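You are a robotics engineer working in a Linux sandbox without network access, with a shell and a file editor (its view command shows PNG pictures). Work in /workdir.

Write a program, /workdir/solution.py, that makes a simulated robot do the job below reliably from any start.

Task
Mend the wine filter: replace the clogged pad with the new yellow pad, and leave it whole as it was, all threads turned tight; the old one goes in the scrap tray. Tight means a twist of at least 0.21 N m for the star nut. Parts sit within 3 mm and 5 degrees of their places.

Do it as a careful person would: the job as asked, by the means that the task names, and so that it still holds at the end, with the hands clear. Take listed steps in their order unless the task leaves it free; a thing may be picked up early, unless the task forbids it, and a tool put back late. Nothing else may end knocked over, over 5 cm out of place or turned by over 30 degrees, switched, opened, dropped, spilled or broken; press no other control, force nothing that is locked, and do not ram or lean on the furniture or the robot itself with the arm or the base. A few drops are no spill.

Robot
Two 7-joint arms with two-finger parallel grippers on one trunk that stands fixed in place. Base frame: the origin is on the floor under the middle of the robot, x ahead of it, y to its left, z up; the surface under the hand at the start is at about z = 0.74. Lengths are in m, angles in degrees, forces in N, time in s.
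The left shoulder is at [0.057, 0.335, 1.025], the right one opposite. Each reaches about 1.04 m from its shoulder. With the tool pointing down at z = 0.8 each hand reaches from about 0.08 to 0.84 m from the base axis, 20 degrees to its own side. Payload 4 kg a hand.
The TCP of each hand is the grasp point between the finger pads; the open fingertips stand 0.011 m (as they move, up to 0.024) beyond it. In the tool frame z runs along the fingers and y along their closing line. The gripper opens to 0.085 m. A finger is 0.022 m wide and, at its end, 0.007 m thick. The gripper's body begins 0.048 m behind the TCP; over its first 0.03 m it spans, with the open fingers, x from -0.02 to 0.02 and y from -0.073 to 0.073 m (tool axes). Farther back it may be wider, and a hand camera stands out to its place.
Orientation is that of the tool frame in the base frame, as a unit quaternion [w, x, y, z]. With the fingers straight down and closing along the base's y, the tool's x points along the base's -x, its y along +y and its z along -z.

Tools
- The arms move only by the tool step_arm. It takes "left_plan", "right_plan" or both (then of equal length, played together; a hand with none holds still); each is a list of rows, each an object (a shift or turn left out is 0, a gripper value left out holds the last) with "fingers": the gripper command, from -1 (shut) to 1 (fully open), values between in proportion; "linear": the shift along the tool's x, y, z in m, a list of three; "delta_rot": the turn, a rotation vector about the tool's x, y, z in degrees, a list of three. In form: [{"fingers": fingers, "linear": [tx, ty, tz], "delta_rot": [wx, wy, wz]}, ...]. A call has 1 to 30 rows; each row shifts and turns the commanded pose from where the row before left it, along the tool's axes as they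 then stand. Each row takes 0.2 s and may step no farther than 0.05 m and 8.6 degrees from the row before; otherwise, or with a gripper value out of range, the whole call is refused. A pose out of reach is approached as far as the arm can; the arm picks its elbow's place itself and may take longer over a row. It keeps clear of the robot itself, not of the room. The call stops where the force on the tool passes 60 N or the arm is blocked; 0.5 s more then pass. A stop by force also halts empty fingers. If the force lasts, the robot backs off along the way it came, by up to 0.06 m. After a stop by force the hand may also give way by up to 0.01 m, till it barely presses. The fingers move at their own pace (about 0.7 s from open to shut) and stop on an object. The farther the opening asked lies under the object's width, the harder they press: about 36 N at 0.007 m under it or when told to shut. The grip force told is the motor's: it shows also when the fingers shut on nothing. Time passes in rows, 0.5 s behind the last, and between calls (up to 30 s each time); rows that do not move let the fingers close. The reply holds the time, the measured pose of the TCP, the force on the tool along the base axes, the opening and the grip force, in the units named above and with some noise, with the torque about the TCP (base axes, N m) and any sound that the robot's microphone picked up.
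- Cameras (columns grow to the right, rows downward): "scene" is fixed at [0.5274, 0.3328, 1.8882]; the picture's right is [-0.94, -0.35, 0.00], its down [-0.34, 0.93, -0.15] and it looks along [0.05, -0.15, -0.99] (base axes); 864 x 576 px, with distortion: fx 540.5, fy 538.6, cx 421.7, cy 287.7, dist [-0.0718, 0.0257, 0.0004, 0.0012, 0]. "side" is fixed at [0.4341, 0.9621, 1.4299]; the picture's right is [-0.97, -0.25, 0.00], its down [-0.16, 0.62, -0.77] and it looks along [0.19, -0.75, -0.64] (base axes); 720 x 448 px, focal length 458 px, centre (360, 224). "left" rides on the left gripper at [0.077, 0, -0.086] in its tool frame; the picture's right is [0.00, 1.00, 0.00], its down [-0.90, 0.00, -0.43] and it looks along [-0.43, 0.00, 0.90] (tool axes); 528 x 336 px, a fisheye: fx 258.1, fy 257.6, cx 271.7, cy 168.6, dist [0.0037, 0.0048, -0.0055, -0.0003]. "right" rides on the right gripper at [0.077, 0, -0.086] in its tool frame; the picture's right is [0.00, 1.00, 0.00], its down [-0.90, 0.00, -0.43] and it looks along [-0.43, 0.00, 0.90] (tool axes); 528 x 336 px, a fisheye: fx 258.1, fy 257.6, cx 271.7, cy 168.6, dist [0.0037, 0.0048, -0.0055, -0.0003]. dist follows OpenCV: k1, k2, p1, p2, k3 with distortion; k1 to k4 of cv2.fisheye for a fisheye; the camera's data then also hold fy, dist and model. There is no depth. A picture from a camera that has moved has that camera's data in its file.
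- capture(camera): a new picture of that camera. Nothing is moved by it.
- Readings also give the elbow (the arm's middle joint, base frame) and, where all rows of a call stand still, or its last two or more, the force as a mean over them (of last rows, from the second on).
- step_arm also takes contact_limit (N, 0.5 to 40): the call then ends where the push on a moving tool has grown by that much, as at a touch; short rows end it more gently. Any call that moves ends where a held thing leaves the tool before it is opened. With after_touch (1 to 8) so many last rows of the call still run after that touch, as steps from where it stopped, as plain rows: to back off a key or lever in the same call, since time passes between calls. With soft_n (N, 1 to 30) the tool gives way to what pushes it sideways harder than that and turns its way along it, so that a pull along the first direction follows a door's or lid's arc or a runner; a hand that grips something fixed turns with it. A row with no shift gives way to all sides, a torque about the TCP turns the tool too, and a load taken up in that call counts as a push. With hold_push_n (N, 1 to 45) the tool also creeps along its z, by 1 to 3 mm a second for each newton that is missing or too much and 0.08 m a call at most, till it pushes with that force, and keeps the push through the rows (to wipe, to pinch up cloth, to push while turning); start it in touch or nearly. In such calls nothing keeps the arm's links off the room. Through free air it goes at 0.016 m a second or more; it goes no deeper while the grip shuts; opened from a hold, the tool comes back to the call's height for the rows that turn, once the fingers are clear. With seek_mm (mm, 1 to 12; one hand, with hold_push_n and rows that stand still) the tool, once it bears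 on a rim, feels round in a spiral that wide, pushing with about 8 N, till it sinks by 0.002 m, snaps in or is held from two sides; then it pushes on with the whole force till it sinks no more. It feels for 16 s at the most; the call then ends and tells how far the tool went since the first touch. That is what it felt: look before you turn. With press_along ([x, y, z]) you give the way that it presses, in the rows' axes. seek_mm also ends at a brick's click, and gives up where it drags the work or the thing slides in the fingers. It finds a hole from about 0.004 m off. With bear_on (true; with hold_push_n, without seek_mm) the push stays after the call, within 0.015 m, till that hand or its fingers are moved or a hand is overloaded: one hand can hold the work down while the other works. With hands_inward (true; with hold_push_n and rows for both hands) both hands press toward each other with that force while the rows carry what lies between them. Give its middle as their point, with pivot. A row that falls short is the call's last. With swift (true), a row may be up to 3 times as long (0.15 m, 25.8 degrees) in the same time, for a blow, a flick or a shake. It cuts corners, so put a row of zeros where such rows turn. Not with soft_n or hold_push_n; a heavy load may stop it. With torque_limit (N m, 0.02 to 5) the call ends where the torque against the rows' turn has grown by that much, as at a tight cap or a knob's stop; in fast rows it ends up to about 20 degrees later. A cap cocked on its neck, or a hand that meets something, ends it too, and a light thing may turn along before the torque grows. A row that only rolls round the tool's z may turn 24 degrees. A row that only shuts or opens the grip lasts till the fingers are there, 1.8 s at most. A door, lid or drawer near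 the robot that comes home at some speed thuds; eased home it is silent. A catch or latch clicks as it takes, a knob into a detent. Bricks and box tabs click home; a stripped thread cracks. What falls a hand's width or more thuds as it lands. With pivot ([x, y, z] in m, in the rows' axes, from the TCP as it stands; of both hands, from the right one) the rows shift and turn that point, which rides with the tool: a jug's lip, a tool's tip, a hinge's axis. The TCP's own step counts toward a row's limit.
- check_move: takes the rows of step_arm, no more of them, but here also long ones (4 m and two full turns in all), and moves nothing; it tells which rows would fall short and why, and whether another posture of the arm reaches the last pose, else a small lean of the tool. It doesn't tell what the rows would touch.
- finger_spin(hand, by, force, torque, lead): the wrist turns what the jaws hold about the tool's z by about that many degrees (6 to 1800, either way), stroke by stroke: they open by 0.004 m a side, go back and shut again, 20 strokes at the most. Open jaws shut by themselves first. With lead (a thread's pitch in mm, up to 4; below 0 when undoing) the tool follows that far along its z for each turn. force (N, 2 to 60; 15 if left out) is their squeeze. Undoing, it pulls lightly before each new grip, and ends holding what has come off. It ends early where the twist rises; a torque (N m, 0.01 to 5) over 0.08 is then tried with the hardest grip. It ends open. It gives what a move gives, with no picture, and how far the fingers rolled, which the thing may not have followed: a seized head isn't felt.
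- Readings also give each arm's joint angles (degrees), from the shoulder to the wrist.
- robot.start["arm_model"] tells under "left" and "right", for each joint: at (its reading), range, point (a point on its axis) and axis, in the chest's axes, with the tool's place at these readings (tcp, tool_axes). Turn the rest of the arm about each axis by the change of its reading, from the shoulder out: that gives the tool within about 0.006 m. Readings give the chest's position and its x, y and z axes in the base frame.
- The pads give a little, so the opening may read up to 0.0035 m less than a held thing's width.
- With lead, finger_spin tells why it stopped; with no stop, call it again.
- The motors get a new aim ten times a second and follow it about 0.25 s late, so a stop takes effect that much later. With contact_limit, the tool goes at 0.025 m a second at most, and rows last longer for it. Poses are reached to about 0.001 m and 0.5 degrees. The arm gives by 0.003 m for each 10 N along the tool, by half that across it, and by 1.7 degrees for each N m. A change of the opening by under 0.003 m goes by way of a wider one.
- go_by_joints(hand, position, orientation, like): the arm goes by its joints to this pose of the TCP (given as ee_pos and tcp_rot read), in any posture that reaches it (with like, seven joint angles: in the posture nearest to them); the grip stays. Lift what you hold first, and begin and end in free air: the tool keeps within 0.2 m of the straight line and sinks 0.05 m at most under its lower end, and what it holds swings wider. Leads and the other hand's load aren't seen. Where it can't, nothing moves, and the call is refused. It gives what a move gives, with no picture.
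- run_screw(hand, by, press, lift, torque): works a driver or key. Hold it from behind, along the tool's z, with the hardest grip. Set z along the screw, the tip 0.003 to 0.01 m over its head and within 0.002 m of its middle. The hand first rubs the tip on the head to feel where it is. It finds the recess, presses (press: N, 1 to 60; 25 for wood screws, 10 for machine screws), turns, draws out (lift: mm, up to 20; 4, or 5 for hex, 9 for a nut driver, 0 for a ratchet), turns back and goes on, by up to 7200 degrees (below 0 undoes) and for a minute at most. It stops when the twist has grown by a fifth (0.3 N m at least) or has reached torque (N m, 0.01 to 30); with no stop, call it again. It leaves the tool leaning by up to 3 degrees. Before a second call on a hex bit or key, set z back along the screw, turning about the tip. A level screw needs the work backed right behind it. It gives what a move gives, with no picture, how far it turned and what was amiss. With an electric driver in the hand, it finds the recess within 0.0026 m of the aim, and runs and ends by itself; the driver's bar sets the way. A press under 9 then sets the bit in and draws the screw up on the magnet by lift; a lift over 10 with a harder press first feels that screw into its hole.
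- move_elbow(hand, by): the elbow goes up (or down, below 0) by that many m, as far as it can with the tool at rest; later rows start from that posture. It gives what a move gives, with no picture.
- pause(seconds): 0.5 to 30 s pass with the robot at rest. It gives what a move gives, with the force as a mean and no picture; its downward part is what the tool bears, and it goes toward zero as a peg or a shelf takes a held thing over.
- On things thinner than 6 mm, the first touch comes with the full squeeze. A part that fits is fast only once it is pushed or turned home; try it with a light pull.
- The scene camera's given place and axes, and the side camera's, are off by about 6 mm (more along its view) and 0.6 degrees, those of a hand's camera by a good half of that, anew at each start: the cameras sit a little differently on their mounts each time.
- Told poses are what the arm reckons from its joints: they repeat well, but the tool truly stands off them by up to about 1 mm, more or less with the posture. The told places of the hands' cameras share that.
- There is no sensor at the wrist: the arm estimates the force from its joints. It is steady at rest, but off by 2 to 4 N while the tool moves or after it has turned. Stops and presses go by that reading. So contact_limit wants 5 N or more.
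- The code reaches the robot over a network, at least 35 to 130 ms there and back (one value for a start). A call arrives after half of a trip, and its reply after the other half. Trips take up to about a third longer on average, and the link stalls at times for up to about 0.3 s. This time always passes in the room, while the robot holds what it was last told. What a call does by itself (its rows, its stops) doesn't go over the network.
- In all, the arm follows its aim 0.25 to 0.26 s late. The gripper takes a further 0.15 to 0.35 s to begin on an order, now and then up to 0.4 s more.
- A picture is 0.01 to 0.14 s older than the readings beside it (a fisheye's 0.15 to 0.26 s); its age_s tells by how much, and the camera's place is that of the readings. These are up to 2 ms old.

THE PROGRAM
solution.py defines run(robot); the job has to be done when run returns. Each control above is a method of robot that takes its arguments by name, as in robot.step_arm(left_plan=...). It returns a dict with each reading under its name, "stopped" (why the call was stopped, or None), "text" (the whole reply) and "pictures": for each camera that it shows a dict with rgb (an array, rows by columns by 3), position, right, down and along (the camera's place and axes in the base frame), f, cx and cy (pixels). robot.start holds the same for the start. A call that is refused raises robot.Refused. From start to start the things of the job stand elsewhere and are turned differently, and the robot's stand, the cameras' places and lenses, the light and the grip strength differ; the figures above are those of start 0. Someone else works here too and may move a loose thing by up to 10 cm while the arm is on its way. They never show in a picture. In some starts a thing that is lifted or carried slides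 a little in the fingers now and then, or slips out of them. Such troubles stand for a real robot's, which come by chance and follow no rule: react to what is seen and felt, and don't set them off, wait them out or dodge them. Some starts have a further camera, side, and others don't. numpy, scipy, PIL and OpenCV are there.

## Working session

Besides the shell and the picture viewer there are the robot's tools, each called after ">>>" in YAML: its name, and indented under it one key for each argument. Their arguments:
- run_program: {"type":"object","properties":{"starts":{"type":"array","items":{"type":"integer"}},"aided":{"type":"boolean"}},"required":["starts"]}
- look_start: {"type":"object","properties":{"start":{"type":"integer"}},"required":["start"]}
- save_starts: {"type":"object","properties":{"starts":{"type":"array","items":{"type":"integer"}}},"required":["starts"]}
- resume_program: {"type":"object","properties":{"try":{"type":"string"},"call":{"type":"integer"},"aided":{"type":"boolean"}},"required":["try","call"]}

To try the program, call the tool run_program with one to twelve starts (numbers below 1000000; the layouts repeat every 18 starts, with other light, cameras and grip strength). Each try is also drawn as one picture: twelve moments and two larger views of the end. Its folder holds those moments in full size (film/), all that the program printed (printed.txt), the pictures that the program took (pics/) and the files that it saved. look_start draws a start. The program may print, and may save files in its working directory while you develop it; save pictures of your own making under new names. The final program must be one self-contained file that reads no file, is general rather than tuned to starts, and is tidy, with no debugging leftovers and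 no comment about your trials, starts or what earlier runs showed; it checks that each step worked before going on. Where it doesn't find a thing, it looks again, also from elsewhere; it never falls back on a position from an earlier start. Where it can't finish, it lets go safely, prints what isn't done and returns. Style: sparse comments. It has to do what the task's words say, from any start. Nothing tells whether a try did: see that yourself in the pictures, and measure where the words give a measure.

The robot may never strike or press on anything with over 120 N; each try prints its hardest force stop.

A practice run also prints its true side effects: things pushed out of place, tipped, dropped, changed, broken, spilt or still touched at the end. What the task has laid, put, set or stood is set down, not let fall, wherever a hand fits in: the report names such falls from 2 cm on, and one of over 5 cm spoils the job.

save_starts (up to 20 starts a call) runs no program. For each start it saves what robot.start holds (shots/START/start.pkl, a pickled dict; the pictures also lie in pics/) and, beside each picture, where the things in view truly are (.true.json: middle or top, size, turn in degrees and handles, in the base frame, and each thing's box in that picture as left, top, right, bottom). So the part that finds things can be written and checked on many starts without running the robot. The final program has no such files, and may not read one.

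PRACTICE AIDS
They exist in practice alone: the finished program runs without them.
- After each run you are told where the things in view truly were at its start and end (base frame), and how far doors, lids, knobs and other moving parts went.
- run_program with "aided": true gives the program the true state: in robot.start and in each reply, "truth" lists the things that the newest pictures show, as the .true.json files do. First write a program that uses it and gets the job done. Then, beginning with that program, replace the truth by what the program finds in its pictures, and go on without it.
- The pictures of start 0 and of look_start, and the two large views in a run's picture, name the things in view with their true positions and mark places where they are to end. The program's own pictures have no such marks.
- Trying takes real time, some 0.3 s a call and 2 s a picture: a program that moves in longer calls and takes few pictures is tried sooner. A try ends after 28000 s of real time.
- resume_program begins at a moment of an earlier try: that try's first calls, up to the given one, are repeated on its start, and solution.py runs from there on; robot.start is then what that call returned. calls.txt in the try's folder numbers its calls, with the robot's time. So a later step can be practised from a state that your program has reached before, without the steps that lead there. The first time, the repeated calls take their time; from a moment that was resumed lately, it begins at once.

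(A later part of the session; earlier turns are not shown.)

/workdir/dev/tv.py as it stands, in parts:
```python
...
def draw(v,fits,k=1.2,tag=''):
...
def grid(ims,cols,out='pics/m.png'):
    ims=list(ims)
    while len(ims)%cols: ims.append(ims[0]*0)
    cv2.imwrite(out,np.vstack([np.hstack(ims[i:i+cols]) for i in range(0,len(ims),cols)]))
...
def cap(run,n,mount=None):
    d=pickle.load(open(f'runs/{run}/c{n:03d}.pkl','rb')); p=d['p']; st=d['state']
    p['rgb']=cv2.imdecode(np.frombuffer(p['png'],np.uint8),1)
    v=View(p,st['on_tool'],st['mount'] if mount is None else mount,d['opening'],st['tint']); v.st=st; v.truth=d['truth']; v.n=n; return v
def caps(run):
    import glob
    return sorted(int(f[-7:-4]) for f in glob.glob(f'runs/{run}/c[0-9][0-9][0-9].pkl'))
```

```bash
cd /workdir && for s in 48 36 49 39; do echo "=== $s"; grep -v "capture$" runs/022_start$s/log.txt | tac | sed '/DROP/q' | tac | grep -v "rest<look" | head -24 | cut -c1-210; done
```

```text
=== 48
!!! DROP white pad (600.2 255.0 836.1|-76.72 t0.6)
  #437 move<travel t692/1242 (625.2 150.1 854.7|-76.93 t0.3) j1 46 j7 -86 F[ 1.1  0.9 -0.4] T0.01 w48.8/0  
  #438 move<travel t694/1244 (625.2 150.1 854.7|-76.93 t0.4) j1 46 j7 -86 F[1.  0.5 0.2] T0.07 w0.0/32  
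  #439 grip<check_grip t694/1245 (625.2 150.2 854.7|-76.93 t0.4) j1 46 j7 -86 F[1.  0.1 0.4] T0.11 w0.0/33  
  #440 move<travel t696/1248 (599.9 253.3 990.0|-119.90 t0.1) j1 39 j7 -38 F[0.5 0.  0.3] T0.03 w0.0/32  
    spot white pad (595.2 267.4 798.8|102.75 t30.5) n138 sh0.97 exp False [([0.595, 0.268, 0.798], -77.0, 30)]
  #443 move<travel t703/1261 (577.5 345.2 860.8|102.50 t30.6) j1 -7 j7 130 F[ 1.6 -0.8  0.9] T-0.07 w0.0/32  
    spot white pad (594.9 268.1 797.0|-77.26 t30.3) n92 sh1.00 exp (595.2 267.4 798.8|-77.25 t30.5) [([0.595, 0.268, 0.798], -77.0, 30)]
  #446 move<travel t706/1267 (569.4 382.6 787.0|102.80 t30.3) j1 -12 j7 139 F[ 0.4 -0.7  0.6] T0.17 w42.2/0  
  #447 move<settle t707/1267 (569.3 382.3 787.2|102.80 t30.3) j1 -11 j7 139 F[ 0.1 -1.2  1.1] T0.23 w42.2/0  
  #448 move<lower t709/1269 (571.8 375.0 774.6|102.69 t30.3) j1 -11 j7 139 F[ 1.6  0.4 -0.5] T-0.41 w42.2/0 stopped in row 6 (left hand): the force on the tool changed by as much as was asked; the commanded pos
  #449 move<lower t710/1271 (571.9 375.6 774.6|102.74 t30.1) j1 -11 j7 139 F[-0.6  0.1  0.3] T0.15 w42.2/0 stopped in row 3 (left hand): the force on the tool changed by as much as was asked; the commanded pose
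  #450 move<take t710/1272 (569.6 382.3 787.9|102.80 t30.3) j1 -12 j7 138 F[-0.2  0.3 -1.8] T0.22 w42.2/0  
  #451 move<travel t712/1274 (576.9 346.7 859.7|102.76 t29.9) j1 -6 j7 129 F[-0.4  0.2 -1.1] T0.29 w42.2/0  
    spot white pad (594.8 268.0 797.3|-77.29 t30.0) n121 sh1.00 exp (594.9 268.1 797.0|-77.26 t30.3) [([0.595, 0.268, 0.798], -77.0, 30)]
  #454 move<travel t714/1278 (569.9 382.6 788.8|102.65 t30.3) j1 -12 j7 138 F[ 0.2  0.4 -0.5] T0.16 w42.2/0  
  #455 move<settle t714/1280 (569.5 382.4 788.7|102.64 t30.1) j1 -12 j7 138 F[ 0.8  0.2 -1.8] T0.08 w42.2/0  
  #456 move<lower t716/1283 (571.4 374.4 774.6|102.64 t30.1) j1 -11 j7 139 F[-0.2  1.   1.3] T-0.02 w42.2/0 stopped in row 6 (left hand): the force on the tool changed by as much as was asked; the commanded pos
  #457 move<lower t717/1284 (572.1 374.3 774.9|102.64 t30.1) j1 -11 j7 139 F[-0.2  0.6 -0.1] T0.11 w42.2/0 stopped in row 3 (left hand): the force on the tool changed by as much as was asked; the commanded pose
  #458 move<take t718/1285 (569.8 382.1 787.8|102.64 t30.1) j1 -12 j7 138 F[-1.8 -1.3  0.9] T0.06 w42.2/0  
  #459 move<travel t719/1287 (576.8 346.0 859.7|102.64 t30.1) j1 -7 j7 129 F[-0.5 -0.3 -0.2] T0.07 w42.2/0  
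    spot white pad (595.0 268.0 797.4|-77.30 t30.0) n121 sh1.00 exp (594.8 268.0 797.3|-77.29 t30.0) [([0.595, 0.268, 0.798], -77.0, 30)]
  #462 move<travel t722/1291 (569.0 382.0 787.3|102.57 t30.2) j1 -13 j7 138 F[-0.9 -0.5  0.8] T0.26 w42.2/0  
  #463 move<settle t722/1292 (569.4 382.2 787.7|102.64 t30.1) j1 -12 j7 138 F[-1.  -1.4  0.6] T0.17 w42.2/0  
=== 36
!!! DROP second star nut (594.9 139.4 859.9|86.65 t1.0)
  #562 move<travel t951/1691 (595.2 139.0 890.4|87.00 t0.3) j1 8 j7 62 F[-0.9  1.2 -0.8] T0.10 w48.3/0  ['heard: thud']
  #563 move<travel t952/1693 (595.2 139.0 890.2|87.00 t0.3) j1 8 j7 62 F[-0.7  1.3 -0.5] T0.08 w0.0/28  
  #564 grip<check_grip t953/1694 (595.2 139.0 890.2|87.00 t0.3) j1 8 j7 62 F[-0.8  1.1 -0.5] T0.07 w0.0/28  
  #565 move<travel t954/1695 (594.1 138.3 990.6|87.00 t0.2) j1 9 j7 64 F[ 0.3  0.6 -1. ] T-0.04 w0.0/28  
    spot second star nut (634.5 120.8 754.5|-93.55 t90.0) n46 sh0.74 exp False [([0.72, 0.263, 0.821], -15.0, 0), ([0.614, 0.12, 0.754], -131.0, 90)]
  #568 move<travel t958/1701 (621.2 121.9 832.5|26.60 t0.2) j1 5 j7 115 F[ 3.4 -1.8 -1.8] T0.13 w0.0/28  
    spot second star nut (632.8 130.9 754.5|-55.09 t90.0) n42 sh0.76 exp (634.5 120.8 754.5|-93.55 t90.0) [([0.72, 0.263, 0.821], -15.0, 0), ([0.614, 0.12, 0.754], -131.0, 90)]
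  #571 move<travel t961/1706 (616.3 119.6 797.0|35.06 t0.2) j1 6 j7 106 F[ 2.5  0.1 -0.8] T0.08 w46.8/0  
  #572 move<settle t962/1708 (616.4 119.9 797.3|35.02 t0.2) j1 6 j7 106 F[ 2.9  0.  -0.8] T0.11 w46.8/0  
  #573 move<lower t964/1711 (617.1 119.1 784.1|35.02 t0.2) j1 6 j7 106 F[ 0.  -1.  -1.3] T0.05 w47.1/0 stopped in row 5 (left hand): the force on the tool changed by as much as was asked; the commanded pose now
  #574 move<lower t965/1714 (616.1 118.9 778.6|35.02 t0.2) j1 6 j7 105 F[-0.1 -1.4  1.7] T-0.02 w47.1/1 stopped in row 3 (left hand): the force on the tool changed by as much as was asked; the commanded pose no
  #575 move<lower t966/1718 (616.0 119.0 778.4|35.02 t0.3) j1 6 j7 105 F[-0.2 -1.   0. ] T-0.19 w47.7/1 stopped in row 3 (left hand): the force on the tool changed by as much as was asked; the commanded pose no
  #576 move<take t967/1720 (616.0 120.2 796.7|35.06 t0.2) j1 6 j7 106 F[ 0.5  0.4 -1. ] T-0.02 w46.8/0  
  #577 move<travel t972/1724 (622.1 123.1 833.2|-175.07 t0.2) j1 22 j7 -23 F[-3.6  2.2  4. ] T-0.27 w46.8/0  
    spot second star nut (604.8 128.5 754.5|49.26 t90.0) n54 sh0.87 exp (632.8 130.9 754.5|-55.09 t90.0) [([0.72, 0.263, 0.821], -15.0, 0), ([0.614, 0.12, 0.754], -131.0, 90)]
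  #580 move<travel t979/1734 (614.0 120.2 832.9|49.44 t0.1) j1 7 j7 94 F[-1.2  1.5  0.8] T-0.19 w46.8/0  
    spot second star nut (604.6 128.8 754.5|49.14 t90.0) n63 sh0.95 exp (604.8 128.5 754.5|49.26 t90.0) [([0.72, 0.263, 0.821], -15.0, 0), ([0.614, 0.12, 0.754], -131.0, 90)]
  #583 move<travel t981/1740 (613.7 120.3 796.8|49.54 t0.1) j1 7 j7 93 F[-1.2  0.2 -0.1] T-0.05 w39.9/0  
  #584 move<settle t982/1741 (613.8 120.2 797.1|49.54 t0.1) j1 7 j7 93 F[-1.1  0.4  0. ] T-0.09 w39.9/0  
  #585 move<lower t984/1745 (614.7 120.2 786.2|49.54 t0.3) j1 8 j7 92 F[-0.5  0.   0.6] T-0.02 w39.9/0 stopped in row 5 (left hand): the force on the tool changed by as much as was asked; the commanded pose now
  #586 move<lower t985/1749 (615.1 120.0 786.0|49.39 t0.6) j1 8 j7 92 F[-0.6  0.   1.9] T-0.01 w39.9/0 stopped in row 3 (left hand): the force on the tool changed by as much as was asked; the commanded pose now
  #587 move<take t986/1751 (614.1 120.7 797.1|49.54 t0.1) j1 7 j7 93 F[ 0.9  0.4 -1.1] T0.04 w39.9/0  
  #588 move<travel t986/1752 (613.8 121.3 831.5|49.44 t0.1) j1 7 j7 94 F[ 0.6  0.5 -0.4] T0.00 w39.9/0  
=== 49
!!! DROP first star nut (524.9 269.1 835.2|-175.12 t0.6)
  #69 move<travel t157/348 (526.0 269.6 864.5|-175.53 t0.9) j1 30 j7 11 F[2.2 2.3 0.1] T-0.19 w48.4/0  
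  #70 move<travel t158/350 (525.9 269.6 864.4|-175.53 t0.9) j1 30 j7 11 F[2.2 2.  0.1] T-0.21 w0.0/32  
  #71 grip<check_grip t159/352 (525.9 269.6 864.4|-175.53 t0.9) j1 30 j7 11 F[2.4 1.8 0.1] T-0.22 w0.0/32  
  #72 move<travel t161/354 (525.2 269.5 994.2|-175.41 t0.5) j1 34 j7 5 F[1.  0.8 0.3] T-0.21 w0.0/32  
    spot first star nut (524.3 269.3 740.0|-0.97 t0.0) n58 sh1.00 exp False [([0.526, 0.27, 0.753], -1.0, 0), ([0.633, 0.13, 0.821], -86.0, 0)]
  #75 move<travel t165/362 (523.5 269.7 835.1|118.92 t0.5) j1 21 j7 68 F[1.2 0.2 1.1] T-0.18 w0.0/32  
    spot first star nut (524.2 270.1 740.0|-0.41 t0.0) n40 sh0.87 exp (524.3 269.3 740.0|-0.97 t0.0) [([0.526, 0.27, 0.753], -1.0, 0), ([0.633, 0.13, 0.821], -86.0, 0)]
  #78 move<travel t169/371 (523.2 270.1 804.7|119.49 t0.2) j1 20 j7 70 F[ 0.7  2.2 -0.4] T-0.15 w42.4/0  
  #79 move<settle t170/373 (523.1 270.2 804.6|119.49 t0.2) j1 20 j7 70 F[ 0.3  2.1 -0.4] T-0.12 w42.4/0  
  #80 move<settle t170/374 (524.2 270.7 802.8|119.49 t0.2) j1 20 j7 70 F[0.7 1.9 0. ] T-0.12 w42.4/0  
  #81 move<settle t171/375 (524.1 270.5 801.8|119.49 t0.2) j1 20 j7 70 F[0.8 2.2 0.5] T-0.20 w42.4/0  
  #82 move<lower t173/379 (524.0 270.0 786.0|119.49 t0.2) j1 20 j7 70 F[-2.   0.3  1.4] T0.03 w42.4/0 stopped in row 5 (left hand): the force on the tool changed by as much as was asked; the commanded pose now 
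  #83 move<lower t174/382 (524.5 270.1 785.6|119.49 t0.1) j1 19 j7 70 F[-0.9  0.   2.3] T-0.23 w42.4/0 stopped in row 3 (left hand): the force on the tool changed by as much as was asked; the commanded pose now
  #84 move<take t175/384 (524.1 269.7 799.8|119.59 t0.1) j1 20 j7 69 F[-1.4 -0.9 -2.4] T-0.03 w42.4/0  
  #85 move<travel t176/386 (523.6 269.8 830.6|119.59 t0.1) j1 20 j7 68 F[ 1.3 -0.8 -1.3] T-0.17 w42.4/0  
    spot first star nut (524.2 270.0 740.0|-0.81 t0.0) n49 sh0.84 exp (524.2 270.1 740.0|-0.41 t0.0) [([0.526, 0.27, 0.753], -1.0, 0), ([0.633, 0.13, 0.821], -86.0, 0)]
  #88 move<travel t178/391 (524.3 269.8 800.7|119.07 t0.1) j1 19 j7 69 F[ 1.1 -1.  -1.7] T-0.06 w42.4/0  
  #89 move<settle t178/391 (524.0 270.0 800.5|119.07 t0.1) j1 19 j7 69 F[ 0.9 -0.7 -1.5] T-0.04 w42.4/0  
  #90 move<lower t180/395 (524.3 269.7 786.1|118.98 t0.1) j1 19 j7 70 F[ 0.3 -0.9  0.4] T0.06 w42.4/0 stopped in row 6 (left hand): the force on the tool changed by as much as was asked; the commanded pose now 
  #91 move<lower t181/397 (524.4 270.2 786.0|119.07 t0.4) j1 18 j7 70 F[-2.8  0.7  3.2] T-0.07 w42.4/0 stopped in row 3 (left hand): the force on the tool changed by as much as was asked; the commanded pose now
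  #92 move<take t182/400 (524.2 270.2 800.0|119.07 t0.3) j1 19 j7 69 F[-0.6  0.2 -0.7] T-0.03 w42.4/0  
  #93 move<travel t183/401 (523.8 270.1 830.4|119.07 t0.3) j1 19 j7 68 F[0.7 1.  1.5] T0.00 w42.4/0  
    spot first star nut (524.4 270.3 740.0|-1.03 t0.0) n49 sh0.84 exp (524.2 270.0 740.0|-0.81 t0.0) [([0.526, 0.27, 0.753], -1.0, 0), ([0.633, 0.13, 0.821], -86.0, 0)]
=== 39
!!! DROP second star nut (666.6 169.3 902.1|85.00 t0.7)
  #581 move<travel t992/1692 (666.4 169.4 932.4|84.73 t0.2) j1 -2 j7 62 F[-0.4 -0.6 -0.1] T-0.06 w48.4/0  
  #582 move<travel t993/1693 (666.4 169.4 932.4|84.73 t0.2) j1 -2 j7 62 F[-0.8 -0.2 -0.9] T-0.03 w0.0/28  
  #583 grip<check_grip t994/1694 (666.4 169.4 932.4|84.73 t0.2) j1 -2 j7 62 F[-0.8 -0.2 -0.6] T-0.04 w0.0/27  
  #584 move<travel t995/1695 (666.2 168.9 989.7|84.73 t0.3) j1 1 j7 65 F[ 0.4  0.4 -1.8] T0.14 w0.0/27  
    spot second star nut False exp False [([0.701, 0.218, 0.821], 44.0, 0), ([0.686, 0.19, 0.822], 144.0, 90)]
  #587 move<travel t1000/1701 (579.5 149.2 990.2|-179.66 t0.2) j1 3 j7 -33 F[ 0.   1.4 -1.4] T0.15 w0.0/27  
    spot second star nut False exp False [([0.701, 0.218, 0.821], 44.0, 0), ([0.686, 0.19, 0.822], 144.0, 90)]
  #590 move<travel t1003/1706 (679.8 299.5 990.3|180.00 t0.2) j1 -8 j7 -13 F[-1.9  0.1 -0.2] T0.10 w0.0/28  
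    spot second star nut False exp False [([0.701, 0.218, 0.821], 44.0, 0), ([0.686, 0.19, 0.822], 144.0, 90)]
  #593 move<travel t1007/1712 (429.0 199.2 989.9|180.00 t0.2) j1 -9 j7 -32 F[ 0.1 -0.2 -0.4] T0.26 w0.0/27  
    spot second star nut False exp False [([0.701, 0.218, 0.821], 44.0, 0), ([0.686, 0.19, 0.822], 144.0, 90)]
  #596 move<travel t1011/1716 (500.3 349.6 989.4|-109.79 t0.2) j1 -15 j7 -74 F[-1.5 -0.6 -0.2] T0.13 w0.0/27  
    spot second star nut (766.5 65.9 754.5|3.07 t90.0) n44 sh0.79 exp False [([0.701, 0.218, 0.821], 44.0, 0), ([0.686, 0.19, 0.822], 144.0, 90)]
  #599 move<travel t1017/1724 (711.1 74.7 832.1|123.13 t0.3) j1 14 j7 26 F[-1.2  0.2 -0.1] T0.01 w0.0/28  
    spot second star nut (743.5 89.3 808.0|47.93 t0.0) n20 sh0.67 exp (766.5 65.9 754.5|3.07 t90.0) [([0.701, 0.218, 0.821], 44.0, 0), ([0.686, 0.19, 0.822], 144.0, 90)]
  #602 move<travel t1020/1730 (705.2 103.4 899.5|107.82 t0.1) j1 11 j7 42 F[ 1.2 -0.1 -0.9] T-0.09 w0.0/27  
    spot second star nut (727.4 129.2 776.5|2.18 t90.0) n38 sh0.63 exp (743.5 89.3 808.0|47.93 t0.0) [([0.701, 0.218, 0.821], 44.0, 0), ([0.686, 0.19, 0.822], 144.0, 90)]
  #605 move<travel t1023/1736 (720.4 118.1 854.8|122.51 t0.2) j1 10 j7 29 F[ 0.3 -0.3 -1.1] T0.28 w0.0/28  
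    spot second star nut False exp (727.4 129.2 776.5|2.18 t90.0) [([0.701, 0.218, 0.821], 44.0, 0), ([0.686, 0.19, 0.822], 144.0, 90)]
  #608 move<travel t1026/1742 (679.5 129.2 990.0|122.36 t0.1) j1 9 j7 29 F[ 0.   0.6 -2.1] T0.23 w0.0/27  
    spot second star nut False exp False [([0.701, 0.218, 0.821], 44.0, 0), ([0.686, 0.19, 0.822], 144.0, 90)]
  #611 move<travel t1029/1749 (579.9 149.1 989.4|-179.89 t0.2) j1 2 j7 -34 F[ 0.   1.2 -0.8] T0.02 w0.0/27  
    spot second star nut False exp False [([0.701, 0.218, 0.821], 44.0, 0), ([0.686, 0.19, 0.822], 144.0, 90)]
```

```bash
cd /workdir && cat > dev/t23.py <<'E'
from tv import *
ims=[]
for s in (48,36,49,39,53,20):
    r=f'022_start{s}'; n=caps(r)[-1]; v=cap(r,n); ims.append(draw(v,[],k=1,tag=f'{s} {n}'))
grid(ims,3)
E
python3 dev/t23.py
```

```text
(no output)
```

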